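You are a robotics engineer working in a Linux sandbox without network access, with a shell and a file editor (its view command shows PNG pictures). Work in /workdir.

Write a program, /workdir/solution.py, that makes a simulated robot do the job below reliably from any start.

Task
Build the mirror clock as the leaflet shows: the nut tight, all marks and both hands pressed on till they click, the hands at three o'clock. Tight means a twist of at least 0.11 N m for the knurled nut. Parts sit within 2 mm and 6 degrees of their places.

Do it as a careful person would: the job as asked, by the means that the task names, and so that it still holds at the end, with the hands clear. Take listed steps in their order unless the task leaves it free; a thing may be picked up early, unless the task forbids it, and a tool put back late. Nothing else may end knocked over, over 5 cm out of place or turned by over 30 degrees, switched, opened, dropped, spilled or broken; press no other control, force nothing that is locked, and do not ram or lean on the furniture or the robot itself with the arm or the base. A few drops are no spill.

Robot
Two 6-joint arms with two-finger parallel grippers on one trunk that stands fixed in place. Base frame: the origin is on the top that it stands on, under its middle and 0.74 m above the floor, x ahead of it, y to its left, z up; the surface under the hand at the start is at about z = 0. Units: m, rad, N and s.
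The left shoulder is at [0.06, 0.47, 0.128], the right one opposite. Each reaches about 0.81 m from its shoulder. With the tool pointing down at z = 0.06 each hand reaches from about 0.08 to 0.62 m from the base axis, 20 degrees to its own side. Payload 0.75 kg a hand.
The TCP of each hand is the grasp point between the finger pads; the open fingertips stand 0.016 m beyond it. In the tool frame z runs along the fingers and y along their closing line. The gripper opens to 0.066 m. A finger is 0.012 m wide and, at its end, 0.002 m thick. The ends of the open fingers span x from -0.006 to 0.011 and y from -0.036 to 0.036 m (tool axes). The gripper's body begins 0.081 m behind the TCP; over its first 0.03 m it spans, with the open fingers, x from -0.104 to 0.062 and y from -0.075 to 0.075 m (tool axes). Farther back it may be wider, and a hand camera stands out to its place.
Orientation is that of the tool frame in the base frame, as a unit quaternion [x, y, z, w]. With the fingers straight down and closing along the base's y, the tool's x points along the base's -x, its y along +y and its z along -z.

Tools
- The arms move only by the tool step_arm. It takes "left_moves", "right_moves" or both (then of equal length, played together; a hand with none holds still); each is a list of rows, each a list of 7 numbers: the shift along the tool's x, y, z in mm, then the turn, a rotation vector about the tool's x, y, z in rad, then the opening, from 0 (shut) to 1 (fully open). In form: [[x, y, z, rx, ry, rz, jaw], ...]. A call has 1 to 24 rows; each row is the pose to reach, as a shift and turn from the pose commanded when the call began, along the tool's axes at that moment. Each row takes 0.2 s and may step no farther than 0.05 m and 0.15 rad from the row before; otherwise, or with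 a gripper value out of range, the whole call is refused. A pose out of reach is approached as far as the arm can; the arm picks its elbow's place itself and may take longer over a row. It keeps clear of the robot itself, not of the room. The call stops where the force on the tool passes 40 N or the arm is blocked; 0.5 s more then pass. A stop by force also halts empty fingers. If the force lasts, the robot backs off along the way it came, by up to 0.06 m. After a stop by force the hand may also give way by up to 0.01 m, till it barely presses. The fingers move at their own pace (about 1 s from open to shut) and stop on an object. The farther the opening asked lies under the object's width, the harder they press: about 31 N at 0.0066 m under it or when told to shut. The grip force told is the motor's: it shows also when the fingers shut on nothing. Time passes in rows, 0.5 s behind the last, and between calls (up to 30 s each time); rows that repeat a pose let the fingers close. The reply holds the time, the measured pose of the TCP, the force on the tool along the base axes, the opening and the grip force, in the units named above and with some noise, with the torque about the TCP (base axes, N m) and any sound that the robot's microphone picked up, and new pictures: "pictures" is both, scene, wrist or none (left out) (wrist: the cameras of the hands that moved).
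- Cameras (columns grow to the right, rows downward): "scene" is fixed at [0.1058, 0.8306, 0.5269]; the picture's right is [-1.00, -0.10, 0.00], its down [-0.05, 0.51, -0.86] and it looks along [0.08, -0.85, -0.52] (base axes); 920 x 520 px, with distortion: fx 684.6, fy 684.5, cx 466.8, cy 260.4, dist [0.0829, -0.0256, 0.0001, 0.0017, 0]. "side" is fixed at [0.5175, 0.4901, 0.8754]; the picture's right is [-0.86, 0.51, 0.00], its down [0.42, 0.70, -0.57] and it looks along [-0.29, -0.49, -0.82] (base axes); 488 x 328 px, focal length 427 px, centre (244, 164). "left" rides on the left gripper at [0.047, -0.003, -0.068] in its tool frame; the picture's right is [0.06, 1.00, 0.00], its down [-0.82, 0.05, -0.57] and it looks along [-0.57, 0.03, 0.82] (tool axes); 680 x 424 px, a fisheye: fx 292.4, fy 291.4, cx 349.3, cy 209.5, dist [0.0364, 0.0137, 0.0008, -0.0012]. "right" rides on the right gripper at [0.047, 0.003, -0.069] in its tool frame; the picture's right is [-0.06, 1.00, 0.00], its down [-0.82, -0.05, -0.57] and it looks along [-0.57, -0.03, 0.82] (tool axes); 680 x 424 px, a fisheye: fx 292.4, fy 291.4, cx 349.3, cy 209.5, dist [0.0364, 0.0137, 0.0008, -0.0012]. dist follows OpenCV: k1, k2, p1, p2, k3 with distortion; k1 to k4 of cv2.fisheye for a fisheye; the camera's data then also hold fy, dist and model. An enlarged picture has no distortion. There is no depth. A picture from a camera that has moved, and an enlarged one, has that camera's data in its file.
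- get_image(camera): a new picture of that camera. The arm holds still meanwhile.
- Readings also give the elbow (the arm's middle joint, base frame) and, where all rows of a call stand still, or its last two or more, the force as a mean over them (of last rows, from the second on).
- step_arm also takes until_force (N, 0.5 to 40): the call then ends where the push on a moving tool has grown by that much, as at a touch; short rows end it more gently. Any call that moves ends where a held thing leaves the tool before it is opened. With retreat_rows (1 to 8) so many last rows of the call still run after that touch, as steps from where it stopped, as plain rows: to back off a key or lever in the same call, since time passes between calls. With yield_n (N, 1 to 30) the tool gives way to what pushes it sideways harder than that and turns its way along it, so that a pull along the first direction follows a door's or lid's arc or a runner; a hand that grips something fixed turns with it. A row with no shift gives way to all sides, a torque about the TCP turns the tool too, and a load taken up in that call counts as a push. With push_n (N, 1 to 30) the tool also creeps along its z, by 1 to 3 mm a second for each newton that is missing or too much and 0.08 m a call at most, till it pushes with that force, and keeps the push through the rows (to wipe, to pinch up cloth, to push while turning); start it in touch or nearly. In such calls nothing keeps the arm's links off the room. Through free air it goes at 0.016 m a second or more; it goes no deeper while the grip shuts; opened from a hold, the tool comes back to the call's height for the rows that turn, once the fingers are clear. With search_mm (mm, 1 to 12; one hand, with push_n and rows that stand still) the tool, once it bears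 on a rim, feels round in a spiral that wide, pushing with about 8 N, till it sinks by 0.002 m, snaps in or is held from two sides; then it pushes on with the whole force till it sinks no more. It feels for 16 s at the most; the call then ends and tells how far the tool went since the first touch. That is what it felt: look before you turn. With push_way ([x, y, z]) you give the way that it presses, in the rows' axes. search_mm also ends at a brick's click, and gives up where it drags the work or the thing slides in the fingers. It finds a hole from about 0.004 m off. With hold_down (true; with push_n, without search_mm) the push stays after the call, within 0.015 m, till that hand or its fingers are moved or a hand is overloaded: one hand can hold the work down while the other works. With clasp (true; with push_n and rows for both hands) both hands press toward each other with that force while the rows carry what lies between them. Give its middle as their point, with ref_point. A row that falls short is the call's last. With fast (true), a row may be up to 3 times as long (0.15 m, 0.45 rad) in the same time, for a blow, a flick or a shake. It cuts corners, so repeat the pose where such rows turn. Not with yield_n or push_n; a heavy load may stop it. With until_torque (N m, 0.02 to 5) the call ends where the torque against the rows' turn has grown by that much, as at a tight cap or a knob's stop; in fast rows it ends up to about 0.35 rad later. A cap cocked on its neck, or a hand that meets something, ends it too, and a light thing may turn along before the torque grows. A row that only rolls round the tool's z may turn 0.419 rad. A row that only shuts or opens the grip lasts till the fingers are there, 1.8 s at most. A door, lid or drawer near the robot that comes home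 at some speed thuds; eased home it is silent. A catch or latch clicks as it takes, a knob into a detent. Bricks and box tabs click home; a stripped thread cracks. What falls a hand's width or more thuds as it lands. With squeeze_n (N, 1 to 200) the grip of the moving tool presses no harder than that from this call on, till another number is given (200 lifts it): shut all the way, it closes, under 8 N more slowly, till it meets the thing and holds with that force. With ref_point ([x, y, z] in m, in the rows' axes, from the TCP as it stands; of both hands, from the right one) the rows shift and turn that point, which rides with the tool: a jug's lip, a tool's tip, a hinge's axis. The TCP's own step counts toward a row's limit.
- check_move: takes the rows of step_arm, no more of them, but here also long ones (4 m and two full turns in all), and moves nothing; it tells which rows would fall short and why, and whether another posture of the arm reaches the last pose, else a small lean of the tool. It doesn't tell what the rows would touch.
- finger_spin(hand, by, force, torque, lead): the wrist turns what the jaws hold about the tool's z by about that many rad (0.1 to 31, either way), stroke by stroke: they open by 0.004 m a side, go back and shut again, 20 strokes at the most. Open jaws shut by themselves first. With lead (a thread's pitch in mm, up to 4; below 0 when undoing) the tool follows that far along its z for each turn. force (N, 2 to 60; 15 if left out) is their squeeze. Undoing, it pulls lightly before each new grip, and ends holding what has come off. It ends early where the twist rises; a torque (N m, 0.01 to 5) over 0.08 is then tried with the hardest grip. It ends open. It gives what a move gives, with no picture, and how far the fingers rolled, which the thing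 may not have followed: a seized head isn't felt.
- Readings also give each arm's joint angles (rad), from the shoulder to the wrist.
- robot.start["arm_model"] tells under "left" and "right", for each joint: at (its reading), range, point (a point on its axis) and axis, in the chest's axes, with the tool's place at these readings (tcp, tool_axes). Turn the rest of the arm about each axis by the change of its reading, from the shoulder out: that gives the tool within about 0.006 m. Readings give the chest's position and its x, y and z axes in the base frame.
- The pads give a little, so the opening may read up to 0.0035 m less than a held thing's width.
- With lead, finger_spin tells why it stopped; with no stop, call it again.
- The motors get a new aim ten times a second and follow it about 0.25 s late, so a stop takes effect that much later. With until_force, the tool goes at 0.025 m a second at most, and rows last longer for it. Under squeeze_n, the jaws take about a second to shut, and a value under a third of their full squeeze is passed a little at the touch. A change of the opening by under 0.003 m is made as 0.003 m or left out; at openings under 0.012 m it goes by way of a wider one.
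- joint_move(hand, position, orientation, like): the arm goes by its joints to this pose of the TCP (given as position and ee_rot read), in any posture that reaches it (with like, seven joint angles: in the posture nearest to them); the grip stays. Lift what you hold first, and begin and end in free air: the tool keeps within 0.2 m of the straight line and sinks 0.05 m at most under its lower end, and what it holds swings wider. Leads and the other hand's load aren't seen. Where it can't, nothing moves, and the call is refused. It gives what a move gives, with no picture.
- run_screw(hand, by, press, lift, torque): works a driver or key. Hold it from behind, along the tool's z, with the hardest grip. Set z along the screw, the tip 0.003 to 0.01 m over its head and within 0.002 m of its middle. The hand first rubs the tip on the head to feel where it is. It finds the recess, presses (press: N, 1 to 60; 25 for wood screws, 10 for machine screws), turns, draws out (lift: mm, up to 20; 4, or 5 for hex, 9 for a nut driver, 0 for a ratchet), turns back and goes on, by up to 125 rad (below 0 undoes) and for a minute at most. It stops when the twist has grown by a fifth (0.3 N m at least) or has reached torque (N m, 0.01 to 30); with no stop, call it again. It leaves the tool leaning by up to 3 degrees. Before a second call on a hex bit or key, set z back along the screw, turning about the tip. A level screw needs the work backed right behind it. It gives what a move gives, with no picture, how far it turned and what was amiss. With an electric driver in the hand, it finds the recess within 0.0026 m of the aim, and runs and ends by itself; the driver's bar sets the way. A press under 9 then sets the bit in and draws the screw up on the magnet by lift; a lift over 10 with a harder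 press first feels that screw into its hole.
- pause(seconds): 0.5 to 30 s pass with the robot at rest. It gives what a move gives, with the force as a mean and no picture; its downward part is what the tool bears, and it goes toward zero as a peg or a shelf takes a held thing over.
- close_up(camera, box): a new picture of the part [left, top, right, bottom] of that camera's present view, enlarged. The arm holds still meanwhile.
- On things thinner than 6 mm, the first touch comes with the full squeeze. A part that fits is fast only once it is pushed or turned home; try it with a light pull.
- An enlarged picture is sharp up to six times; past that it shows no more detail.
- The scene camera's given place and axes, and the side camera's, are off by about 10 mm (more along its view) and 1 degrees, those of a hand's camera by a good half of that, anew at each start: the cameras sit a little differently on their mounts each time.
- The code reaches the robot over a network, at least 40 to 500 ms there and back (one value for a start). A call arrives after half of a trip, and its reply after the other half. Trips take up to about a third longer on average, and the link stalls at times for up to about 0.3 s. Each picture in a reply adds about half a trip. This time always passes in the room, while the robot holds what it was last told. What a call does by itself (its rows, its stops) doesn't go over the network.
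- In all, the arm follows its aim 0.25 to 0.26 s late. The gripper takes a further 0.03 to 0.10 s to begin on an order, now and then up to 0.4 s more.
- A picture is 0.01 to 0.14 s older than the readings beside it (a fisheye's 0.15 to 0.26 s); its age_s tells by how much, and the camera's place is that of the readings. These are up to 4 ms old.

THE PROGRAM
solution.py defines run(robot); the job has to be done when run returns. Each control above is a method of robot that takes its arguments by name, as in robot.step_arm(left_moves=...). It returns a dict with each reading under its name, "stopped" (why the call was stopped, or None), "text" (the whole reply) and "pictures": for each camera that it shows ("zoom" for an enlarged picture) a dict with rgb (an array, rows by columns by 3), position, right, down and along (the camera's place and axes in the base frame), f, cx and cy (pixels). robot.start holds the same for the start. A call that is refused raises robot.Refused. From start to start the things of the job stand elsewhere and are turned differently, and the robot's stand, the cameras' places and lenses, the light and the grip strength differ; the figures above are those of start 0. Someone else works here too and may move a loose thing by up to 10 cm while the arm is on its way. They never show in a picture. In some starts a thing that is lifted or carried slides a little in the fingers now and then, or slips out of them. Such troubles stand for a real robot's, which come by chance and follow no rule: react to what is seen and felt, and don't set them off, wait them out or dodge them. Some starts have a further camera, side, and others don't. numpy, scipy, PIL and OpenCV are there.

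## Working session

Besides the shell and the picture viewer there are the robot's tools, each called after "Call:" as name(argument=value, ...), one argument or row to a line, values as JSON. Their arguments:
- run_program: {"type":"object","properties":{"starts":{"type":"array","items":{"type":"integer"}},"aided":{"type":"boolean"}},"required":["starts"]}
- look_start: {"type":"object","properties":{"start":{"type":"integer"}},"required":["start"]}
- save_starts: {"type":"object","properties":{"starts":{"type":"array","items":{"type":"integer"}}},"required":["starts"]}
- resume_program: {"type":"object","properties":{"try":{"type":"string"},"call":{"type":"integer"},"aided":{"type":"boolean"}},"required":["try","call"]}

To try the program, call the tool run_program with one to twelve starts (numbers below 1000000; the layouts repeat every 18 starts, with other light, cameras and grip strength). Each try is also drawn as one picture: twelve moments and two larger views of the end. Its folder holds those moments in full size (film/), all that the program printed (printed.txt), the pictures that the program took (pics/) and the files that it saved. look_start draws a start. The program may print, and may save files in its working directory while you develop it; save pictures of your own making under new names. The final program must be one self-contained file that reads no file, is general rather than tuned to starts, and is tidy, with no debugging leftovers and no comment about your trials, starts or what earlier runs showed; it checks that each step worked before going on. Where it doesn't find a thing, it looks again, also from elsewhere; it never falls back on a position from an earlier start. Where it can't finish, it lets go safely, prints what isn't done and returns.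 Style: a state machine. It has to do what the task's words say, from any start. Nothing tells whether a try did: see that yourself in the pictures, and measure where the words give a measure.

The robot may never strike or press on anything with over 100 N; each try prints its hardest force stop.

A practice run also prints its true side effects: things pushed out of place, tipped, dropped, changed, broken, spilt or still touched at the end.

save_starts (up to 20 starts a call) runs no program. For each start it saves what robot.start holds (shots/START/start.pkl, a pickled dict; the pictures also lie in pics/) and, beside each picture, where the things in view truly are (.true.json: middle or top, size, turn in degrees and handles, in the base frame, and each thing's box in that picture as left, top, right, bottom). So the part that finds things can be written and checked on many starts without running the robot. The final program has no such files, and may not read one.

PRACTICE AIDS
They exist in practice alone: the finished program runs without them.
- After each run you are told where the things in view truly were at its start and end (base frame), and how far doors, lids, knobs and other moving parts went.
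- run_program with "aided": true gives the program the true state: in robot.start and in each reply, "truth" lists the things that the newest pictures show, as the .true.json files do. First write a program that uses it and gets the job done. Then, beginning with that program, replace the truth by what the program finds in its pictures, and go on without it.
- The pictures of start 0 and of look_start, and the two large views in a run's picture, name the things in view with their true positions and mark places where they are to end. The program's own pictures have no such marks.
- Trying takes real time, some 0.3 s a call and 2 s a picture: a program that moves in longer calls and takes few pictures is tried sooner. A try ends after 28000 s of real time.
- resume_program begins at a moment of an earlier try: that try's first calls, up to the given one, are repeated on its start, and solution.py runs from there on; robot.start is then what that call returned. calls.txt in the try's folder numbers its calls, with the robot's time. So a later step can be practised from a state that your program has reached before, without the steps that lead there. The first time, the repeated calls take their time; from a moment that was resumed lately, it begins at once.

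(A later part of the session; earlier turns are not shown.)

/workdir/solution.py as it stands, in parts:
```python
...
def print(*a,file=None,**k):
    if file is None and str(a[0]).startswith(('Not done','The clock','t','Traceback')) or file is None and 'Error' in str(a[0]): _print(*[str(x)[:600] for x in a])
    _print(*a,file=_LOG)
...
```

Call:
run_program(
  starts=[48,49,50,51,52,53,54,55,56,57,58,59],
  aided=true,
)

```text
start 48: the program ran to its end; ended at 994 s after 763 calls; force stops 0; side effects: none; picture: runs/023_start48/film.png
truly, at the start (base frame, m): centre rosette middle [0.289, 0.242, 0.013], turned -156.0 degrees; yellow round mark middle [0.197, -0.231, 0.016], turned -20.0 degrees; green round mark middle [0.204, -0.302, 0.016], turned 37.0 degrees; red diamond mark middle [0.22, -0.182, 0.016], turned -39.0 degrees; green round mark middle [0.135, -0.162, 0.016], turned -161.0 degrees; yellow round mark middle [0.127, -0.332, 0.016], turned -167.0 degrees; red diamond mark middle [0.078, -0.273, 0.016], turned -139.0 degrees; yellow round mark middle [0.172, 0.162, 0.016], turned 29.0 degrees; green round mark middle [0.17, 0.22, 0.016], turned 46.0 degrees; red diamond mark middle [0.17, 0.28, 0.016], turned 63.0 degrees; green round mark middle [0.15, 0.329, 0.016], turned 48.0 degrees; yellow round mark middle [0.091, 0.235, 0.016], turned -153.0 degrees; red diamond mark middle [0.104, 0.169, 0.016], turned -18.0 degrees; knurled nut middle [0.245, -0.347, 0.013], turned -174.0 degrees; hour hand middle [0.292, 0.159, 0.013], turned 175.0 degrees; minute hand middle [0.294, -0.207, 0.015], turned 41.0 degrees
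truly, at the end (base frame, m): centre rosette middle [0.205, -0.016, 0.041], turned 161.0 degrees; yellow round mark middle [0.289, -0.066, 0.039], turned -18.0 degrees; green round mark middle [0.253, -0.101, 0.039], turned 40.0 degrees; red diamond mark middle [0.302, -0.018, 0.039], turned -90.0 degrees; green round mark middle [0.156, -0.1, 0.039], turned 146.0 degrees; yellow round mark middle [0.121, -0.064, 0.039], turned -156.0 degrees; red diamond mark middle [0.204, -0.113, 0.039], turned 180.0 degrees; yellow round mark middle [0.122, 0.033, 0.039], turned 19.0 degrees; green round mark middle [0.255, 0.067, 0.039], turned 53.0 degrees; red diamond mark middle [0.108, -0.015, 0.039], turned 89.0 degrees; green round mark middle [0.158, 0.068, 0.039], turned 38.0 degrees; yellow round mark middle [0.29, 0.031, 0.039], turned -152.0 degrees; red diamond mark middle [0.207, 0.081, 0.039], turned -1.0 degrees; knurled nut middle [0.205, -0.016, 0.05], turned -171.0 degrees; hour hand middle [0.205, -0.04, 0.062], turned -91.0 degrees; minute hand middle [0.241, -0.017, 0.073], turned -91.0 degrees
The clock is built.
t994 calls 763 pics 130

start 49: the program ran to its end; ended at 1306 s after 774 calls; force stops 0; side effects: none; picture: runs/023_start49/film.png
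truly, at the start (base frame, m): centre rosette middle [0.421, 0.207, 0.013], turned 165.0 degrees; yellow round mark middle [0.271, -0.256, 0.016], turned -11.0 degrees; green round mark middle [0.283, -0.323, 0.016], turned -78.0 degrees; red diamond mark middle [0.341, -0.215, 0.016], turned 94.0 degrees; green round mark middle [0.218, -0.23, 0.016], turned -22.0 degrees; yellow round mark middle [0.232, -0.317, 0.016], turned -38.0 degrees; red diamond mark middle [0.167, -0.277, 0.013], turned 5.0 degrees; yellow round mark middle [0.272, 0.112, 0.016], turned 29.0 degrees; green round mark middle [0.252, 0.182, 0.016], turned -79.0 degrees; red diamond mark middle [0.275, 0.262, 0.016], turned 175.0 degrees; green round mark middle [0.211, 0.216, 0.016], turned -8.0 degrees; yellow round mark middle [0.086, 0.149, 0.008], turned -173.0 degrees; red diamond mark middle [0.158, 0.054, 0.008], turned -105.0 degrees; knurled nut middle [0.348, -0.293, 0.013], turned 54.0 degrees; hour hand middle [0.41, 0.12, 0.013], turned -42.0 degrees; minute hand middle [0.396, -0.285, 0.015], turned -170.0 degrees
truly, at the end (base frame, m): centre rosette middle [0.303, -0.066, 0.041], turned 126.0 degrees; yellow round mark middle [0.388, -0.114, 0.039], turned -7.0 degrees; green round mark middle [0.352, -0.15, 0.039], turned -71.0 degrees; red diamond mark middle [0.4, -0.065, 0.039], turned -180.0 degrees; green round mark middle [0.255, -0.15, 0.039], turned -26.0 degrees; yellow round mark middle [0.22, -0.114, 0.039], turned -25.0 degrees; red diamond mark middle [0.304, -0.163, 0.039], turned -90.0 degrees; yellow round mark middle [0.387, -0.017, 0.039], turned 34.0 degrees; green round mark middle [0.352, 0.018, 0.039], turned -11.0 degrees; red diamond mark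 middle [0.206, -0.066, 0.039], turned -180.0 degrees; green round mark middle [0.255, 0.018, 0.039], turned -14.0 degrees; yellow round mark middle [0.219, -0.017, 0.039], turned -152.0 degrees; red diamond mark middle [0.303, 0.031, 0.039], turned -90.0 degrees; knurled nut middle [0.303, -0.066, 0.05], turned 54.0 degrees; hour hand middle [0.304, -0.089, 0.062], turned -90.0 degrees; minute hand middle [0.339, -0.065, 0.073], turned -90.0 degrees
The clock is built.
t1306 calls 774 pics 138

start 50: the program ran to its end; ended at 1160 s after 753 calls; force stops 0; side effects: none; picture: runs/023_start50/film.png
truly, at the start (base frame, m): centre rosette middle [0.437, 0.287, 0.013], turned -27.0 degrees; yellow round mark middle [0.272, -0.192, 0.016], turned -73.0 degrees; green round mark middle [0.269, -0.279, 0.016], turned 116.0 degrees; red diamond mark middle [0.32, -0.132, 0.016], turned -39.0 degrees; green round mark middle [0.224, -0.118, 0.016], turned -105.0 degrees; yellow round mark middle [0.162, -0.266, 0.011], turned 90.0 degrees; red diamond mark middle [0.215, -0.19, 0.016], turned 12.0 degrees; yellow round mark middle [0.254, 0.227, 0.016], turned 161.0 degrees; green round mark middle [0.27, 0.27, 0.016], turned 46.0 degrees; red diamond mark middle [0.274, 0.379, 0.016], turned -125.0 degrees; green round mark middle [0.203, 0.444, 0.008], turned 9.0 degrees; yellow round mark middle [0.136, 0.219, 0.008], turned 27.0 degrees; red diamond mark middle [0.203, 0.199, 0.016], turned -100.0 degrees; knurled nut middle [0.355, -0.271, 0.013], turned 104.0 degrees; hour hand middle [0.358, 0.241, 0.013], turned 70.0 degrees; minute hand middle [0.422, -0.137, 0.015], turned 48.0 degrees
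truly, at the end (base frame, m): centre rosette middle [0.303, 0.041, 0.041], turned -89.0 degrees; yellow round mark middle [0.388, -0.007, 0.039], turned -66.0 degrees; green round mark middle [0.353, -0.043, 0.039], turned 121.0 degrees; red diamond mark middle [0.206, 0.039, 0.039], turned -89.0 degrees; green round mark middle [0.256, -0.044, 0.039], turned -107.0 degrees; yellow round mark middle [0.22, -0.009, 0.039], turned -32.0 degrees; red diamond mark middle [0.304, -0.056, 0.039], turned 1.0 degrees; yellow round mark middle [0.218, 0.088, 0.039], turned 154.0 degrees; green round mark middle [0.35, 0.125, 0.039], turned -19.0 degrees; red diamond mark middle [0.4, 0.042, 0.039], turned -180.0 degrees; green round mark middle [0.253, 0.124, 0.039], turned -22.0 degrees; yellow round mark middle [0.386, 0.09, 0.039], turned 42.0 degrees; red diamond mark middle [0.302, 0.138, 0.039], turned -90.0 degrees; knurled nut middle [0.303, 0.041, 0.05], turned 135.0 degrees; hour hand middle [0.303, 0.017, 0.062], turned -89.0 degrees; minute hand middle [0.339, 0.041, 0.073], turned -90.0 degrees
The clock is built.
t1160 calls 753 pics 150

start 51: the program ran to its end; ended at 953 s after 771 calls; force stops 0; side effects: none; picture: runs/023_start51/film.png
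truly, at the start (base frame, m): centre rosette middle [0.405, 0.161, 0.013], turned -23.0 degrees; yellow round mark middle [0.21, -0.271, 0.016], turned -169.0 degrees; green round mark middle [0.217, -0.317, 0.016], turned -165.0 degrees; red diamond mark middle [0.27, -0.182, 0.016], turned -39.0 degrees; green round mark middle [0.134, -0.19, 0.016], turned -116.0 degrees; yellow round mark middle [0.168, -0.3, 0.016], turned -5.0 degrees; red diamond mark middle [0.165, -0.24, 0.016], turned 12.0 degrees; yellow round mark middle [0.222, 0.162, 0.016], turned 29.0 degrees; green round mark middle [0.198, 0.208, 0.016], turned 4.0 degrees; red diamond mark middle [0.22, 0.28, 0.016], turned 63.0 degrees; green round mark middle [0.17, 0.317, 0.016], turned -91.0 degrees; yellow round mark middle [0.009, 0.163, 0.008], turned -157.0 degrees; red diamond mark middle [0.165, 0.16, 0.016], turned 114.0 degrees; knurled nut middle [0.275, -0.264, 0.013], turned -49.0 degrees; hour hand middle [0.308, 0.19, 0.013], turned 70.0 degrees; minute hand middle [0.346, -0.235, 0.015], turned -170.0 degrees
truly, at the end (base frame, m): centre rosette middle [0.254, -0.017, 0.041], turned 18.0 degrees; yellow round mark middle [0.171, -0.066, 0.039], turned -152.0 degrees; green round mark middle [0.303, -0.101, 0.039], turned -165.0 degrees; red diamond mark middle [0.352, -0.017, 0.039], turned -89.0 degrees; green round mark middle [0.206, -0.102, 0.039], turned -117.0 degrees; yellow round mark middle [0.339, -0.066, 0.039], turned -1.0 degrees; red diamond mark middle [0.255, -0.115, 0.039], turned 1.0 degrees; yellow round mark middle [0.17, 0.031, 0.039], turned 28.0 degrees; green round mark middle [0.303, 0.067, 0.039], turned 34.0 degrees; red diamond mark middle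 [0.158, -0.018, 0.039], turned 90.0 degrees; green round mark middle [0.206, 0.066, 0.039], turned -93.0 degrees; yellow round mark middle [0.338, 0.031, 0.039], turned -121.0 degrees; red diamond mark middle [0.254, 0.079, 0.039], turned 180.0 degrees; knurled nut middle [0.255, -0.018, 0.05], turned -37.0 degrees; hour hand middle [0.255, -0.041, 0.062], turned -90.0 degrees; minute hand middle [0.29, -0.018, 0.073], turned -90.0 degrees
The clock is built.
t953 calls 771 pics 140

start 52: the program ran to its end; ended at 1076 s after 820 calls; force stops 0; side effects: none; picture: runs/023_start52/film.png
truly, at the start (base frame, m): centre rosette middle [0.399, 0.217, 0.013], turned 97.0 degrees; yellow round mark middle [0.22, -0.204, 0.016], turned 18.0 degrees; green round mark middle [0.192, -0.306, 0.016], turned -130.0 degrees; red diamond mark middle [0.286, -0.177, 0.016], turned 71.0 degrees; green round mark middle [0.163, -0.164, 0.016], turned 7.0 degrees; yellow round mark middle [0.145, -0.291, 0.016], turned 123.0 degrees; red diamond mark middle [0.132, -0.215, 0.016], turned 40.0 degrees; yellow round mark middle [0.222, 0.162, 0.016], turned 29.0 degrees; green round mark middle [0.22, 0.22, 0.016], turned 46.0 degrees; red diamond mark middle [0.185, 0.351, 0.01], turned 3.0 degrees; green round mark middle [0.054, 0.232, 0.008], turned 148.0 degrees; yellow round mark middle [0.162, 0.222, 0.016], turned 97.0 degrees; red diamond mark middle [0.041, 0.124, 0.008], turned 72.0 degrees; knurled nut middle [0.263, -0.257, 0.013], turned 14.0 degrees; hour hand middle [0.328, 0.198, 0.013], turned 99.0 degrees; minute hand middle [0.346, -0.235, 0.015], turned -170.0 degrees
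truly, at the end (base frame, m): centre rosette middle [0.248, -0.031, 0.041], turned 124.0 degrees; yellow round mark middle [0.163, -0.078, 0.039], turned 18.0 degrees; green round mark middle [0.197, -0.115, 0.039], turned -127.0 degrees; red diamond mark middle [0.345, -0.035, 0.039], turned 89.0 degrees; green round mark middle [0.294, -0.117, 0.039], turned -4.0 degrees; yellow round mark middle [0.331, -0.083, 0.039], turned 127.0 degrees; red diamond mark middle [0.245, -0.129, 0.039], turned -2.0 degrees; yellow round mark middle [0.333, 0.014, 0.039], turned 24.0 degrees; green round mark middle [0.202, 0.053, 0.039], turned 37.0 degrees; red diamond mark middle [0.151, -0.029, 0.039], turned 178.0 degrees; green round mark middle [0.299, 0.051, 0.039], turned 169.0 degrees; yellow round mark middle [0.166, 0.019, 0.039], turned 94.0 degrees; red diamond mark middle [0.251, 0.065, 0.039], turned 89.0 degrees; knurled nut middle [0.248, -0.032, 0.05], turned 9.0 degrees; hour hand middle [0.247, -0.056, 0.062], turned -92.0 degrees; minute hand middle [0.284, -0.033, 0.073], turned -92.0 degrees
The clock is built.
t1076 calls 820 pics 154

start 53: the program ran to its end; ended at 1091 s after 856 calls; force stops 0; side effects: none; picture: runs/023_start53/film.png
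truly, at the start (base frame, m): centre rosette middle [0.336, 0.301, 0.013], turned -122.0 degrees; yellow round mark middle [0.219, -0.256, 0.016], turned -154.0 degrees; green round mark middle [0.224, -0.347, 0.016], turned 157.0 degrees; red diamond mark middle [0.281, -0.218, 0.016], turned -92.0 degrees; green round mark middle [0.149, -0.159, 0.016], turned 59.0 degrees; yellow round mark middle [0.137, -0.319, 0.016], turned -121.0 degrees; red diamond mark middle [0.145, -0.241, 0.016], turned -176.0 degrees; yellow round mark middle [0.222, 0.162, 0.016], turned 29.0 degrees; green round mark middle [0.22, 0.22, 0.016], turned 46.0 degrees; red diamond mark middle [0.21, 0.29, 0.016], turned 88.0 degrees; green round mark middle [0.165, 0.325, 0.016], turned 94.0 degrees; yellow round mark middle [0.153, 0.212, 0.016], turned 154.0 degrees; red diamond mark middle [0.165, 0.16, 0.016], turned 114.0 degrees; knurled nut middle [0.292, -0.343, 0.013], turned -7.0 degrees; hour hand middle [0.351, 0.195, 0.013], turned 22.0 degrees; minute hand middle [0.346, -0.245, 0.015], turned 138.0 degrees
truly, at the end (base frame, m): centre rosette middle [0.257, -0.014, 0.041], turned -126.0 degrees; yellow round mark middle [0.34, -0.064, 0.039], turned -155.0 degrees; green round mark middle [0.305, -0.099, 0.039], turned 92.0 degrees; red diamond mark middle [0.354, -0.015, 0.039], turned 0.0 degrees; green round mark middle [0.208, -0.098, 0.039], turned 60.0 degrees; yellow round mark middle [0.172, -0.062, 0.039], turned -120.0 degrees; red diamond mark middle [0.256, -0.111, 0.039], turned 180.0 degrees; yellow round mark middle [0.173, 0.035, 0.039], turned 36.0 degrees; green round mark middle [0.306, 0.069, 0.039], turned 49.0 degrees; red diamond mark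 middle [0.16, -0.013, 0.039], turned 90.0 degrees; green round mark middle [0.209, 0.07, 0.039], turned 84.0 degrees; yellow round mark middle [0.341, 0.033, 0.039], turned 164.0 degrees; red diamond mark middle [0.258, 0.083, 0.039], turned 179.0 degrees; knurled nut middle [0.257, -0.014, 0.05], turned 18.0 degrees; hour hand middle [0.257, -0.038, 0.062], turned -90.0 degrees; minute hand middle [0.293, -0.015, 0.073], turned -91.0 degrees
The clock is built.
t1090 calls 856 pics 158

start 54: the program ran to its end; ended at 1123 s after 845 calls; force stops 0; side effects: none; picture: runs/023_start54/film.png
truly, at the start (base frame, m): centre rosette middle [0.378, 0.243, 0.013], turned -49.0 degrees; yellow round mark middle [0.259, -0.241, 0.016], turned -152.0 degrees; green round mark middle [0.287, -0.365, 0.011], turned -179.0 degrees; red diamond mark middle [0.32, -0.182, 0.016], turned -39.0 degrees; green round mark middle [0.157, -0.162, 0.011], turned -91.0 degrees; yellow round mark middle [0.165, -0.278, 0.012], turned -74.0 degrees; red diamond mark middle [0.215, -0.24, 0.016], turned 12.0 degrees; yellow round mark middle [0.272, 0.162, 0.016], turned 29.0 degrees; green round mark middle [0.27, 0.22, 0.016], turned 46.0 degrees; red diamond mark middle [0.159, 0.359, 0.008], turned -61.0 degrees; green round mark middle [0.117, 0.213, 0.008], turned 60.0 degrees; yellow round mark middle [0.218, 0.183, 0.016], turned 1.0 degrees; red diamond mark middle [0.115, 0.106, 0.008], turned -130.0 degrees; knurled nut middle [0.374, -0.329, 0.013], turned 102.0 degrees; hour hand middle [0.372, 0.149, 0.013], turned 147.0 degrees; minute hand middle [0.399, -0.249, 0.015], turned 155.0 degrees
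truly, at the end (base frame, m): centre rosette middle [0.299, -0.015, 0.041], turned -54.0 degrees; yellow round mark middle [0.384, -0.063, 0.039], turned -148.0 degrees; green round mark middle [0.348, -0.099, 0.039], turned 41.0 degrees; red diamond mark middle [0.397, -0.015, 0.039], turned 1.0 degrees; green round mark middle [0.251, -0.099, 0.039], turned 135.0 degrees; yellow round mark middle [0.216, -0.064, 0.039], turned -10.0 degrees; red diamond mark middle [0.3, -0.112, 0.039], turned -89.0 degrees; yellow round mark middle [0.215, 0.033, 0.039], turned 26.0 degrees; green round mark middle [0.251, 0.069, 0.039], turned 40.0 degrees; red diamond mark middle [0.203, -0.015, 0.039], turned -179.0 degrees; green round mark middle [0.348, 0.069, 0.039], turned 64.0 degrees; yellow round mark middle [0.384, 0.034, 0.039], turned 6.0 degrees; red diamond mark middle [0.299, 0.082, 0.039], turned -90.0 degrees; knurled nut middle [0.3, -0.015, 0.05], turned 111.0 degrees; hour hand middle [0.3, -0.039, 0.062], turned -90.0 degrees; minute hand middle [0.336, -0.015, 0.073], turned -89.0 degrees
The clock is built.
t1123 calls 845 pics 170

start 55: the program ran to its end; ended at 1355 s after 839 calls; force stops 0; side effects: none; picture: runs/023_start55/film.png
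truly, at the start (base frame, m): centre rosette middle [0.285, 0.342, 0.011], turned 59.0 degrees; yellow round mark middle [0.165, -0.214, 0.016], turned 111.0 degrees; green round mark middle [0.193, -0.264, 0.016], turned -115.0 degrees; red diamond mark middle [0.22, -0.182, 0.016], turned -39.0 degrees; green round mark middle [0.118, -0.18, 0.016], turned -22.0 degrees; yellow round mark middle [0.121, -0.271, 0.016], turned 161.0 degrees; red diamond mark middle [0.11, -0.225, 0.016], turned -14.0 degrees; yellow round mark middle [0.172, 0.162, 0.016], turned 29.0 degrees; green round mark middle [0.17, 0.22, 0.016], turned 46.0 degrees; red diamond mark middle [0.173, 0.297, 0.016], turned -23.0 degrees; green round mark middle [0.067, 0.326, 0.012], turned -46.0 degrees; yellow round mark middle [0.093, 0.249, 0.016], turned 128.0 degrees; red diamond mark middle [0.084, 0.155, 0.016], turned -171.0 degrees; knurled nut middle [0.229, -0.348, 0.013], turned 86.0 degrees; hour hand middle [0.293, 0.155, 0.013], turned -135.0 degrees; minute hand middle [0.308, -0.191, 0.015], turned -147.0 degrees
truly, at the end (base frame, m): centre rosette middle [0.204, -0.013, 0.041], turned 90.0 degrees; yellow round mark middle [0.12, -0.061, 0.039], turned 118.0 degrees; green round mark middle [0.252, -0.097, 0.039], turned -41.0 degrees; red diamond mark middle [0.301, -0.014, 0.039], turned -90.0 degrees; green round mark middle [0.155, -0.097, 0.039], turned -28.0 degrees; yellow round mark middle [0.288, -0.062, 0.039], turned 154.0 degrees; red diamond mark middle [0.204, -0.11, 0.039], turned -90.0 degrees; yellow round mark middle [0.121, 0.036, 0.039], turned 23.0 degrees; green round mark middle [0.253, 0.071, 0.039], turned 48.0 degrees; red diamond mark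 middle [0.107, -0.013, 0.039], turned 0.0 degrees; green round mark middle [0.156, 0.071, 0.039], turned -30.0 degrees; yellow round mark middle [0.289, 0.035, 0.039], turned 143.0 degrees; red diamond mark middle [0.205, 0.084, 0.039], turned -90.0 degrees; knurled nut middle [0.204, -0.013, 0.05], turned 98.0 degrees; hour hand middle [0.204, -0.037, 0.062], turned -90.0 degrees; minute hand middle [0.24, -0.013, 0.073], turned -90.0 degrees
The clock is built.
t1355 calls 839 pics 160

start 56: the program ran to its end; ended at 1225 s after 858 calls; force stops 0; side effects: none; picture: runs/023_start56/film.png
truly, at the start (base frame, m): centre rosette middle [0.375, 0.244, 0.013], turned -153.0 degrees; yellow round mark middle [0.222, -0.242, 0.016], turned -73.0 degrees; green round mark middle [0.251, -0.309, 0.016], turned -4.0 degrees; red diamond mark middle [0.27, -0.182, 0.016], turned -39.0 degrees; green round mark middle [0.172, -0.161, 0.016], turned -154.0 degrees; yellow round mark middle [0.106, -0.338, 0.011], turned -86.0 degrees; red diamond mark middle [0.165, -0.24, 0.016], turned 12.0 degrees; yellow round mark middle [0.198, 0.143, 0.016], turned 57.0 degrees; green round mark middle [0.24, 0.236, 0.016], turned 86.0 degrees; red diamond mark middle [0.22, 0.28, 0.016], turned 63.0 degrees; green round mark middle [-0.006, 0.322, 0.008], turned 106.0 degrees; yellow round mark middle [0.115, 0.223, 0.012], turned 101.0 degrees; red diamond mark middle [0.037, 0.097, 0.008], turned -117.0 degrees; knurled nut middle [0.318, -0.265, 0.013], turned 115.0 degrees; hour hand middle [0.297, 0.192, 0.013], turned -65.0 degrees; minute hand middle [0.388, -0.183, 0.015], turned -75.0 degrees
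truly, at the end (base frame, m): centre rosette middle [0.253, -0.008, 0.041], turned 162.0 degrees; yellow round mark middle [0.337, -0.057, 0.039], turned -93.0 degrees; green round mark middle [0.302, -0.093, 0.039], turned 62.0 degrees; red diamond mark middle [0.351, -0.009, 0.039], turned -90.0 degrees; green round mark middle [0.205, -0.093, 0.039], turned -153.0 degrees; yellow round mark middle [0.169, -0.057, 0.039], turned 108.0 degrees; red diamond mark middle [0.253, -0.106, 0.039], turned 1.0 degrees; yellow round mark middle [0.17, 0.04, 0.039], turned 50.0 degrees; green round mark middle [0.302, 0.075, 0.039], turned 15.0 degrees; red diamond mark middle [0.157, -0.009, 0.039], turned 90.0 degrees; green round mark middle [0.205, 0.075, 0.039], turned 137.0 degrees; yellow round mark middle [0.338, 0.04, 0.039], turned -142.0 degrees; red diamond mark middle [0.254, 0.088, 0.039], turned -90.0 degrees; knurled nut middle [0.254, -0.009, 0.05], turned 117.0 degrees; hour hand middle [0.253, -0.032, 0.062], turned -90.0 degrees; minute hand middle [0.289, -0.009, 0.073], turned -90.0 degrees
The clock is built.
t1225 calls 858 pics 156

start 57: the program ran to its end; ended at 973 s after 778 calls; force stops 0; side effects: none; picture: runs/023_start57/film.png
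truly, at the start (base frame, m): centre rosette middle [0.306, 0.305, 0.013], turned -141.0 degrees; yellow round mark middle [0.222, -0.242, 0.016], turned -73.0 degrees; green round mark middle [0.238, -0.29, 0.016], turned 42.0 degrees; red diamond mark middle [0.292, -0.2, 0.016], turned 155.0 degrees; green round mark middle [0.145, -0.185, 0.016], turned 174.0 degrees; yellow round mark middle [0.205, -0.36, 0.012], turned 115.0 degrees; red diamond mark middle [0.127, -0.239, 0.016], turned 63.0 degrees; yellow round mark middle [0.222, 0.162, 0.016], turned 29.0 degrees; green round mark middle [0.225, 0.257, 0.016], turned -64.0 degrees; red diamond mark middle [0.223, 0.314, 0.016], turned -40.0 degrees; green round mark middle [0.15, 0.287, 0.016], turned 140.0 degrees; yellow round mark middle [0.024, 0.186, 0.008], turned -64.0 degrees; red diamond mark middle [0.052, 0.108, 0.008], turned 30.0 degrees; knurled nut middle [0.285, -0.28, 0.013], turned -90.0 degrees; hour hand middle [0.299, 0.163, 0.013], turned 106.0 degrees; minute hand middle [0.346, -0.235, 0.015], turned -170.0 degrees
truly, at the end (base frame, m): centre rosette middle [0.255, -0.014, 0.041], turned -163.0 degrees; yellow round mark middle [0.338, -0.065, 0.039], turned -72.0 degrees; green round mark middle [0.302, -0.1, 0.039], turned 11.0 degrees; red diamond mark middle [0.352, -0.016, 0.039], turned 180.0 degrees; green round mark middle [0.205, -0.098, 0.039], turned 176.0 degrees; yellow round mark middle [0.17, -0.062, 0.039], turned 110.0 degrees; red diamond mark middle [0.254, -0.112, 0.039], turned 0.0 degrees; yellow round mark middle [0.171, 0.035, 0.039], turned 27.0 degrees; green round mark middle [0.304, 0.068, 0.039], turned -73.0 degrees; red diamond mark middle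 [0.158, -0.014, 0.039], turned -1.0 degrees; green round mark middle [0.207, 0.07, 0.039], turned 133.0 degrees; yellow round mark middle [0.339, 0.032, 0.039], turned -33.0 degrees; red diamond mark middle [0.256, 0.082, 0.039], turned 89.0 degrees; knurled nut middle [0.255, -0.015, 0.05], turned -92.0 degrees; hour hand middle [0.255, -0.039, 0.062], turned -90.0 degrees; minute hand middle [0.291, -0.015, 0.073], turned -90.0 degrees
The clock is built.
t972 calls 778 pics 148

start 58: the program ran to its end; ended at 1140 s after 835 calls; force stops 0; side effects: none; picture: runs/023_start58/film.png
truly, at the start (base frame, m): centre rosette middle [0.403, 0.262, 0.013], turned 17.0 degrees; yellow round mark middle [0.272, -0.292, 0.016], turned -73.0 degrees; green round mark middle [0.274, -0.352, 0.016], turned -56.0 degrees; red diamond mark middle [0.32, -0.232, 0.016], turned -39.0 degrees; green round mark middle [0.246, -0.235, 0.016], turned -163.0 degrees; yellow round mark middle [0.202, -0.351, 0.016], turned -22.0 degrees; red diamond mark middle [0.154, -0.277, 0.01], turned 100.0 degrees; yellow round mark middle [0.272, 0.112, 0.016], turned 29.0 degrees; green round mark middle [0.262, 0.215, 0.016], turned -163.0 degrees; red diamond mark middle [0.277, 0.288, 0.013], turned 74.0 degrees; green round mark middle [0.185, 0.239, 0.016], turned -43.0 degrees; yellow round mark middle [0.06, 0.162, 0.008], turned 127.0 degrees; red diamond mark middle [0.057, 0.071, 0.008], turned -61.0 degrees; knurled nut middle [0.381, -0.365, 0.013], turned -31.0 degrees; hour hand middle [0.404, 0.152, 0.013], turned 29.0 degrees; minute hand middle [0.415, -0.286, 0.015], turned -164.0 degrees
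truly, at the end (base frame, m): centre rosette middle [0.3, -0.067, 0.041], turned 20.0 degrees; yellow round mark middle [0.385, -0.114, 0.039], turned -46.0 degrees; green round mark middle [0.254, -0.153, 0.039], turned -47.0 degrees; red diamond mark middle [0.397, -0.065, 0.039], turned 1.0 degrees; green round mark middle [0.351, -0.15, 0.039], turned 161.0 degrees; yellow round mark middle [0.217, -0.118, 0.039], turned -7.0 degrees; red diamond mark middle [0.303, -0.164, 0.039], turned -178.0 degrees; yellow round mark middle [0.383, -0.017, 0.039], turned 40.0 degrees; green round mark middle [0.347, 0.018, 0.039], turned -168.0 degrees; red diamond mark middle [0.298, 0.03, 0.039], turned 2.0 degrees; green round mark middle [0.25, 0.015, 0.039], turned -48.0 degrees; yellow round mark middle [0.215, -0.021, 0.039], turned 131.0 degrees; red diamond mark middle [0.203, -0.07, 0.039], turned -179.0 degrees; knurled nut middle [0.3, -0.067, 0.05], turned -22.0 degrees; hour hand middle [0.301, -0.091, 0.062], turned -89.0 degrees; minute hand middle [0.336, -0.066, 0.073], turned -89.0 degrees
The clock is built.
t1140 calls 835 pics 156

start 59: the program ran to its end; ended at 1007 s after 785 calls; force stops 0; side effects: none; picture: runs/023_start59/film.png
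truly, at the start (base frame, m): centre rosette middle [0.352, 0.383, 0.012], turned -26.0 degrees; yellow round mark middle [0.272, -0.192, 0.016], turned -73.0 degrees; green round mark middle [0.271, -0.244, 0.016], turned -137.0 degrees; red diamond mark middle [0.339, -0.174, 0.016], turned -97.0 degrees; green round mark middle [0.196, -0.13, 0.016], turned 65.0 degrees; yellow round mark middle [0.205, -0.286, 0.016], turned 0.0 degrees; red diamond mark middle [0.215, -0.19, 0.016], turned 12.0 degrees; yellow round mark middle [0.284, 0.189, 0.016], turned -7.0 degrees; green round mark middle [0.29, 0.253, 0.016], turned 34.0 degrees; red diamond mark middle [0.28, 0.334, 0.016], turned -4.0 degrees; green round mark middle [0.165, 0.358, 0.012], turned -150.0 degrees; yellow round mark middle [0.121, 0.293, 0.008], turned -74.0 degrees; red diamond mark middle [0.164, 0.21, 0.011], turned -48.0 degrees; knurled nut middle [0.32, -0.308, 0.009], turned 164.0 degrees; hour hand middle [0.385, 0.239, 0.013], turned 89.0 degrees; minute hand middle [0.415, -0.163, 0.015], turned -161.0 degrees
truly, at the end (base frame, m): centre rosette middle [0.296, 0.045, 0.041], turned 54.0 degrees; yellow round mark middle [0.38, -0.004, 0.039], turned -70.0 degrees; green round mark middle [0.344, -0.04, 0.039], turned -133.0 degrees; red diamond mark middle [0.199, 0.045, 0.039], turned -90.0 degrees; green round mark middle [0.247, -0.039, 0.039], turned 57.0 degrees; yellow round mark middle [0.212, -0.003, 0.039], turned 11.0 degrees; red diamond mark middle [0.296, -0.052, 0.039], turned 0.0 degrees; yellow round mark middle [0.212, 0.094, 0.039], turned -12.0 degrees; green round mark middle [0.345, 0.128, 0.039], turned 30.0 degrees; red diamond mark middle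 [0.393, 0.044, 0.039], turned -1.0 degrees; green round mark middle [0.248, 0.129, 0.039], turned 179.0 degrees; yellow round mark middle [0.381, 0.093, 0.039], turned -65.0 degrees; red diamond mark middle [0.297, 0.142, 0.039], turned -90.0 degrees; knurled nut middle [0.296, 0.045, 0.05], turned -45.0 degrees; hour hand middle [0.296, 0.021, 0.062], turned -92.0 degrees; minute hand middle [0.332, 0.044, 0.073], turned -91.0 degrees
The clock is built.
t1007 calls 785 pics 148
```

```bash
cd /workdir; cp solution.py my/sol_023.py; for s in $(seq 48 59); do echo "--- $s"; awk '/^== screw/{f=1} f' runs/023_start$s/log.txt | python3 -c "
import sys,re
o=[]
for l in sys.stdin:
    if l.startswith('== choose'): break
    if l.startswith('== '): o.append(l.split()[1].upper())
    elif l.startswith('!!'): o.append(l.strip()[:90])
    elif l.startswith('TRUE'):
        w=l.split(); v=[x for x in w if re.match(r'-?\d',x)]; o.append('['+'/'.join(x[:-2] for x in v)+']')
    elif l.startswith(('torque','tighten')): o.append(l.strip().replace('torque ','').replace('tighten ','=>'))
    elif 'until_torque' in l:
        m=re.search(r'stopped in row (\d+) \(\w+ hand\): the (\w+)',l); o.append(f'S{m[1]}{m[2][0]}' if m else '-')
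print(' '.join(o))
"; done; grep -h '^!!' runs/023_start*/log.txt | sort | uniq -c
```

```text
--- 48
SCREW [161/-152/41] - [161/-90/41] - [161/-29/41] - [161/32/41] - [161/94/41] - [161/155/41] - [161/-144/41] - [161/79/41] - [161/-57/41] S20t [161/-166/41] 0.135 0.125 0.193 0.188 0.065 0.190 0.260 0.305 0.320 =>0.190 STRAIGHTEN [161/-171/41]
--- 49
SCREW [126/73/-170] - [126/136/-170] - [126/-162/-170] - [126/-101/-170] - [126/-40/-170] - [126/21/-170] - [126/83/-170] - [126/-54/-170] - [126/169/-170] S21t [126/55/-170] 0.112 0.143 0.297 0.250 0.198 0.138 0.075 0.158 0.255 =>0.170 STRAIGHTEN [126/54/-170]
--- 50
SCREW [-90/135/48] - [-90/-163/48] - [-90/-101/48] - [-90/-39/48] - [-90/23/48] - [-90/85/48] - [-90/147/48] - [-90/11/48] - [-90/-122/48] S19t [-89/138/48] 0.050 0.068 0.255 =>0.196 STRAIGHTEN [-89/135/48]
--- 51
SCREW [17/-31/-170] - [17/30/-170] - [17/92/-170] - [17/155/-170] - [18/-142/-170] - [18/-79/-170] - [18/-14/-170] - [18/-148/-170] - [18/75/-170] S22t [18/-35/-170] 0.130 0.100 0.338 =>0.223 STRAIGHTEN [18/-37/-170]
--- 52
SCREW [125/26/-170] - [125/86/-170] - [125/147/-170] - [125/-152/-170] - [125/-90/-170] - [125/-29/-170] - [125/33/-170] - [125/-105/-170] - [125/121/-170] S20t [124/14/-170] 0.077 0.122 0.085 0.175 0.217 0.255 0.295 =>0.195 STRAIGHTEN [124/9/-170]
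--- 53
SCREW [-127/21/138] - [-127/84/138] - [-127/145/138] - [-127/-154/138] - [-127/-97/138] - [-127/-34/138] - [-127/27/138] - [-127/-111/138] - [-127/113/138] S16t [-126/122/138] 0.152 0.100 0.130 0.145 0.143 0.148 0.122 0.145 0.140 =>0.021 [-126/103/138] S16t [-125/25/138] 0.152 0.135 0.282 0.290 0.373 =>0.229 STRAIGHTEN [-126/18/138]
--- 54
SCREW [-54/123/155] - [-54/-171/155] - [-54/-106/155] - [-54/-42/155] - [-54/19/155] - [-54/81/155] - [-54/142/155] - [-54/3/155] - [-54/-133/155] S21t [-54/116/155] 0.083 0.120 0.287 0.307 =>0.206 STRAIGHTEN [-54/111/155]
--- 55
SCREW [90/115/-147] - [90/179/-147] - [90/-119/-147] - [90/-58/-147] - [90/4/-147] - [90/65/-147] - [89/-73/-147] - [89/152/-147] - [89/13/-147] - [89/-123/-147] S24t [90/106/-147] 0.108 0.108 0.183 0.168 0.092 0.160 0.190 0.237 0.323 =>0.215 STRAIGHTEN [90/98/-147]
--- 56
SCREW [162/136/-75] - [162/-159/-75] - [162/-96/-75] - [162/-34/-75] - [162/27/-75] - [162/88/-75] - [162/150/-75] - [162/12/-75] - [162/-123/-75] S22t [162/118/-75] 0.140 0.120 0.283 0.305 0.205 0.277 0.172 0.152 0.105 =>0.175 STRAIGHTEN [162/117/-75]
--- 57
SCREW [-163/-73/-170] - [-163/-10/-170] - [-163/53/-170] - [-163/115/-170] - [-163/177/-170] - [-163/-121/-170] - [-163/-59/-170] - [-163/164/-170] - [-163/29/-170] S22t [-163/-91/-170] 0.125 0.095 0.310 =>0.200 STRAIGHTEN [-163/-92/-170]
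--- 58
SCREW [19/-19/-164] - [19/44/-164] - [19/107/-164] - [19/167/-164] - [19/-133/-164] - [19/-72/-164] - [19/-12/-164] - [19/-151/-164] - [19/74/-164] S17t [20/-20/-164] 0.115 0.095 0.273 0.263 0.353 =>0.248 STRAIGHTEN [20/-22/-164]
--- 59
SCREW [54/-43/-161] - [54/17/-161] - [54/78/-161] - [54/139/-161] - [54/-161/-161] - [54/-101/-161] - [54/-41/-161] - [54/179/-161] - [54/43/-161] S15t [54/-37/-161] 0.107 0.090 0.237 0.273 0.297 =>0.199 STRAIGHTEN [54/-45/-161]
```

```bash
cd /workdir && for r in 016 017 018 019 020 021; do echo "== $r"; grep -H '^!!' runs/${r}_start*/log.txt | sed 's/runs\///; s/\/log.txt//' | cut -c1-130 | sort | uniq -c | grep -v find_dial | head -30; done; grep -l -i -E 'thud' runs/0{16,17,18,19,20,21,23}*/log.txt; grep -h -o -E "heard[^]]*" runs/0{16,19,23}*/log.txt | sort | uniq -c; ls -l --time-style=full-iso runs/023_start55/ | head
```

```text
== 016
      1 016_start20:!! insert Trouble('the left arm was stopped (stopped in row 1 (left hand): the held thing left the tool; the commanded
      7 016_start23:!! carry Trouble('the dial is not in sight')
      1 016_start24:!! pick Trouble('the fingers did not close on the part')
      1 016_start26:!! carry Trouble('the dial is not in sight')
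      1 016_start29:!! give_up Trouble('the right arm was stopped (out of reach)')
      1 016_start29:!! look Trouble('the right arm was stopped (out of reach)')
      1 016_start29:!! pick Trouble('the part is out of reach')
      1 016_start29:!! recover Trouble('the right arm did not get there')
     11 016_start29:!! recover Trouble('the right arm was stopped (out of reach)')
     12 016_start31:!! calibrate Trouble('the views of the dial are too few or do not agree')
      1 016_start32:!! carry Trouble('the right arm was stopped (out of reach)')
      1 016_start34:!! insert Trouble('the part does not go in')
== 017
      1 017_start34:!! insert Trouble('the part does not go in')
== 018
      1 018_start23:!! check Trouble('the part is not seen on its seat')
      1 018_start26:!! check Trouble('the part is not seen on its seat')
      1 018_start26:!! choose IndexError('list index out of range')
      1 018_start26:!! pick Trouble('the fingers did not close on the part')
      1 018_start29:!! check Trouble('the part is not seen on its seat')
      1 018_start29:!! insert Trouble('the part does not go in')
      1 018_start29:!! look RuntimeError('dev time limit')
      1 018_start29:!! pick Trouble('the fingers did not close on the part')
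      1 018_start30:!! check Trouble('the part is not seen on its seat')
      1 018_start30:!! choose IndexError('list index out of range')
      1 018_start30:!! pick Trouble('the fingers did not close on the part')
      1 018_start31:!! check Trouble('the part is not seen on its seat')
      1 018_start31:!! look RuntimeError('dev time limit')
      1 018_start31:!! pick Trouble('the fingers did not close on the part')
      2 018_start32:!! insert Trouble('the part does not go in')
== 019
      1 019_start41:!! pick Trouble('the fingers did not close on the part')
      3 019_start44:!! carry Trouble('the part does not come to rest over its seat')
      1 019_start45:!! insert Trouble('the part does not go in')
      1 019_start45:!! pick Trouble('the fingers did not close on the part')
      1 019_start47:!! pick Trouble('the part is out of reach')
== 020
      1 020_start13:!! pick Trouble('the fingers did not close on the part')
      1 020_start14:!! pick Trouble('the fingers did not close on the part')
      1 020_start15:!! carry Trouble('the dial is not in sight')
      1 020_start15:!! straighten Trouble('a pose is out of reach')
== 021
      1 021_start42:!! carry Trouble('the part does not come to rest over its seat')
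    476 heard: snap'
total 4848
-rw-r--r-- 1 agent agent 3301194 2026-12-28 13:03:14.900063190 +0000 calls.pkl
-rw-r--r-- 1 agent agent   17449 1970-01-01 00:00:00.000000000 +0000 calls.txt
drwxr-xr-x 2 agent agent    4096 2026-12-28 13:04:02.522428940 +0000 film
-rw-r--r-- 1 agent agent 1414849 1970-01-01 00:00:00.000000000 +0000 film.png
-rw-r--r-- 1 agent agent   85558 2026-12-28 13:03:14.900063190 +0000 log.txt
drwxr-xr-x 2 agent agent   12288 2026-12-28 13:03:06.792322561 +0000 pics
-rw-r--r-- 1 agent agent      45 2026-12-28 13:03:14.900063190 +0000 printed.txt
-rw-r--r-- 1 agent agent  110240 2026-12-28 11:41:00.622840072 +0000 solution.py
```

```bash
cd /workdir && sed -n 30,210p src/a_geometry.py; sed -n 60,100p src/c_chain.py
```

```text
    return rot([0, a, 0])


def rot_z(a):
    return rot([0, 0, a])


def norm(v):
    return float(np.linalg.norm(v))


def unit(v):
    v = np.asarray(v, float)
    return v / np.maximum(np.linalg.norm(v, axis=-1, keepdims=True), 1e-12)


def wrap(angle, period=2 * np.pi):
    return (angle + period / 2) % period - period / 2


def pose(R=np.eye(3), p=(0, 0, 0)):
    T = np.eye(4)
    T[:3, :3], T[:3, 3] = R, p
    return T


def inv(T):
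    return np.linalg.inv(T)


def lifted(T, height):
    return pose(p=height * UP) @ T


def near(a, b, distance, angle):
    return norm(a[:3, 3] - b[:3, 3]) < distance and norm(rotvec(a[:3, :3].T @ b[:3, :3])) < angle


def apply(T, points):
    return np.asarray(points, float) @ T[:3, :3].T + T[:3, 3]


def twist(x):
    """The pose made of a shift x[:3] and a rotation vector x[3:]."""
    return pose(rot(x[3:6]), x[:3])


def untwist(T):
    return np.r_[T[:3, 3], rotvec(T[:3, :3])]


def turn_between(a, b):
    """The least rotation that takes direction a to direction b."""
    a, b = unit(a), unit(b)
    axis = np.cross(a, b)
    if norm(axis) < 1e-9:
        return np.eye(3) if a @ b > 0 else rot(np.pi * unit(np.cross(a, [0.6, 0.8, 0.01])))
    return rot(unit(axis) * np.arctan2(norm(axis), a @ b))


def tilt_of(T):
    return float(np.arccos(np.clip(T[2, 2], -1, 1)))


def yaw_of(T):
    R = turn_between(T[:3, 2], UP) @ T[:3, :3]
    return float(np.arctan2(R[1, 0], R[0, 0]))


def ring(radius, z, count, phase=0.0):
    a = phase + np.arange(count) * 2 * np.pi / count
    return np.c_[radius * np.cos(a), radius * np.sin(a), np.full(count, z)]


def lattice(xs, ys, zs):
    return np.stack(np.meshgrid(xs, ys, zs), -1).reshape(-1, 3)


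def fit(misses, leash, x, rounds=4):
    """Robust least squares. Misses count less as they grow past 1; the leash counts in full.

    Both are functions of x, whose entries should be of the order of 1. Gives x, the misses and x's covariance.
    """
    x = np.array(x, float)
    steps = 1e-4 * np.eye(len(x))
    for _ in range(rounds):
        r, s = misses(x), leash(x)
        J = np.array([misses(x + d) - r for d in steps]).T / 1e-4
        K = np.array([leash(x + d) - s for d in steps]).T / 1e-4
        step = np.zeros(len(x))
        for k in range(4):
            left = r + J @ step
            width = max(1.0, 1.5 * float(np.median(np.abs(left)))) if len(r) else 1.0
            w = 1 / (width ** 2 + left ** 2)
            H = J.T @ (w[:, None] * J) + K.T @ K + 1e-9 * np.eye(len(x))
            step = -np.linalg.solve(H, J.T @ (w * r) + K.T @ s)
        x += step
        if np.abs(step).max() < 2e-3:
            break
    return x, misses(x), np.linalg.inv(H)


def sample(image, pixels):
    """The image's values between pixels."""
    u = np.clip(pixels[..., 0], 0, image.shape[1] - 1.001)
    v = np.clip(pixels[..., 1], 0, image.shape[0] - 1.001)
    x, y = u.astype(int), v.astype(int)
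    a, b = u - x, v - y
    if image.ndim == 3:
        a, b = a[..., None], b[..., None]
    return ((image[y, x] * (1 - a) + image[y, x + 1] * a) * (1 - b)
            + (image[y + 1, x] * (1 - a) + image[y + 1, x + 1] * a) * b)


class Picture:
    """A picture with its lens. `read` is the camera's pose as the robot reads it; `whole` is what it was enlarged from."""

    def __init__(self, data, whole=None):
        self.whole = whole or self
        self.rgb = np.ascontiguousarray(data['rgb'])
        self.height, self.width = self.rgb.shape[:2]
        self.f = np.array([data['f'], data.get('fy', data['f'])], float)
        self.c = np.array([data['cx'], data['cy']], float)
        self.fisheye = data.get('model') == 'fisheye'
        self.dist = np.asarray(data.get('dist', np.zeros(5)), float)
        u, _, vt = np.linalg.svd(np.c_[data['right'], data['down'], data['along']])
        self.read = pose(u @ vt, data['position'])

    def project(self, points):
        """Pixels of points given in the camera's frame."""
        p = np.asarray(points, float)
        k = self.dist
        if self.fisheye:
            r = np.maximum(np.hypot(p[..., 0], p[..., 1]), 1e-12)
            t = np.minimum(np.arctan2(r, p[..., 2]), 1.7)
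            s = t * t
            xy = p[..., :2] * (t * (1 + s * (k[0] + s * (k[1] + s * (k[2] + s * k[3])))) / r)[..., None]
        else:
            xy = p[..., :2] / np.maximum(p[..., 2:], 1e-4)
            if k.any():
                x, y = xy[..., 0], xy[..., 1]
                s = np.minimum(x * x + y * y, 1.5)
                g = 1 + s * (k[0] + s * (k[1] + s * k[4]))
                xy = np.stack([x * g + 2 * k[2] * x * y + k[3] * (s + 2 * x * x),
                               y * g + 2 * k[3] * x * y + k[2] * (s + 2 * y * y)], -1)
        return xy * self.f + self.c

    def rays(self, pixels):
        """Unit rays, in the camera's frame, through pixels."""
        xy = (np.asarray(pixels, float).reshape(-1, 2) - self.c) / self.f
        k = self.dist
        if self.fisheye:
            d = np.maximum(np.hypot(xy[:, 0], xy[:, 1]), 1e-12)
            t = d.copy()
            for _ in range(8):
                s = t * t
                t = d / (1 + s * (k[0] + s * (k[1] + s * (k[2] + s * k[3]))))
            return np.c_[xy * (np.sin(t) / d)[:, None], np.cos(t)]
        if k.any():
            xy = cv2.undistortPoints(xy[:, None], np.eye(3), k)[:, 0]
        return unit(np.c_[xy, np.ones(len(xy))])

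    def inside(self, pixels, margin=0.0):
        u, v = pixels[..., 0], pixels[..., 1]
        ok = (u >= margin) & (v >= margin) & (u <= self.width - 1 - margin) & (v <= self.height - 1 - margin)
        if self.fisheye:
            ok &= np.hypot(u - self.c[0], v - self.c[1]) < 1.16 * self.f[0] - margin
        return ok

    def on_plane(self, camera, pixels, z):
        """Where the rays through pixels meet the level z, for a camera at that pose."""
        d = self.rays(pixels) @ camera[:3, :3].T
        return camera[:3, 3] + d * ((z - camera[2, 3]) / np.minimum(d[:, 2], -1e-3))[:, None]
        """The pose, drawn in toward the shoulder as far as the arm needs."""
        wrist = apply(hand, WRIST) - self.shoulder
        excess = norm(wrist[:2]) - np.sqrt(max(REACH ** 2 - wrist[2] ** 2, 0))
        return pose(p=-max(excess, 0) * unit(wrist * [1, 1, 0])) @ hand

    def solve(self, goal, q=None):
        """Joint angles that put the hand at the goal, or None."""
        if q is None:
            q = self.at.copy()
            q[0] += self.axes[0, 2] * wrap(self.bearing(goal[:3, 3]) - self.bearing(self.hand[:3, 3]))
            q[5] += self.axes[5, 2] * (self.heading(goal) - self.heading(self.hand))
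        q = np.array(q, float)
        for _ in range(60):
            hand, J = self.jacobian(q)
            miss = np.r_[goal[:3, 3] - hand[:3, 3], rotvec(goal[:3, :3] @ hand[:3, :3].T)]
            if np.abs(miss).max() < 1e-6:
                return q
            step = np.linalg.solve(J.T @ J + 1e-6 * np.eye(6), J.T @ miss)
            q += step * min(1.0, 0.4 / np.abs(step).max())
        return None

    def between(self, a, b, share):
        """The pose that far along an arc round the shoulder from pose a to pose b."""
        def parts(T):
            p = T[:3, 3]
            lean = rot_z(-yaw_of(T)) @ rotvec(turn_between(UP, T[:3, 2]))
            return np.r_[self.bearing(p), self.span(p), p[2], self.heading(T), lean]
        first, last = parts(a), parts(b)
        last[0] = first[0] + wrap(last[0] - first[0])
        bearing, span, z, heading, *lean = first + share * (last - first)
        return pose(rot_z(bearing + heading) @ rot(lean),
                    [self.shoulder[0] + span * np.cos(bearing), self.shoulder[1] + span * np.sin(bearing), z])
```

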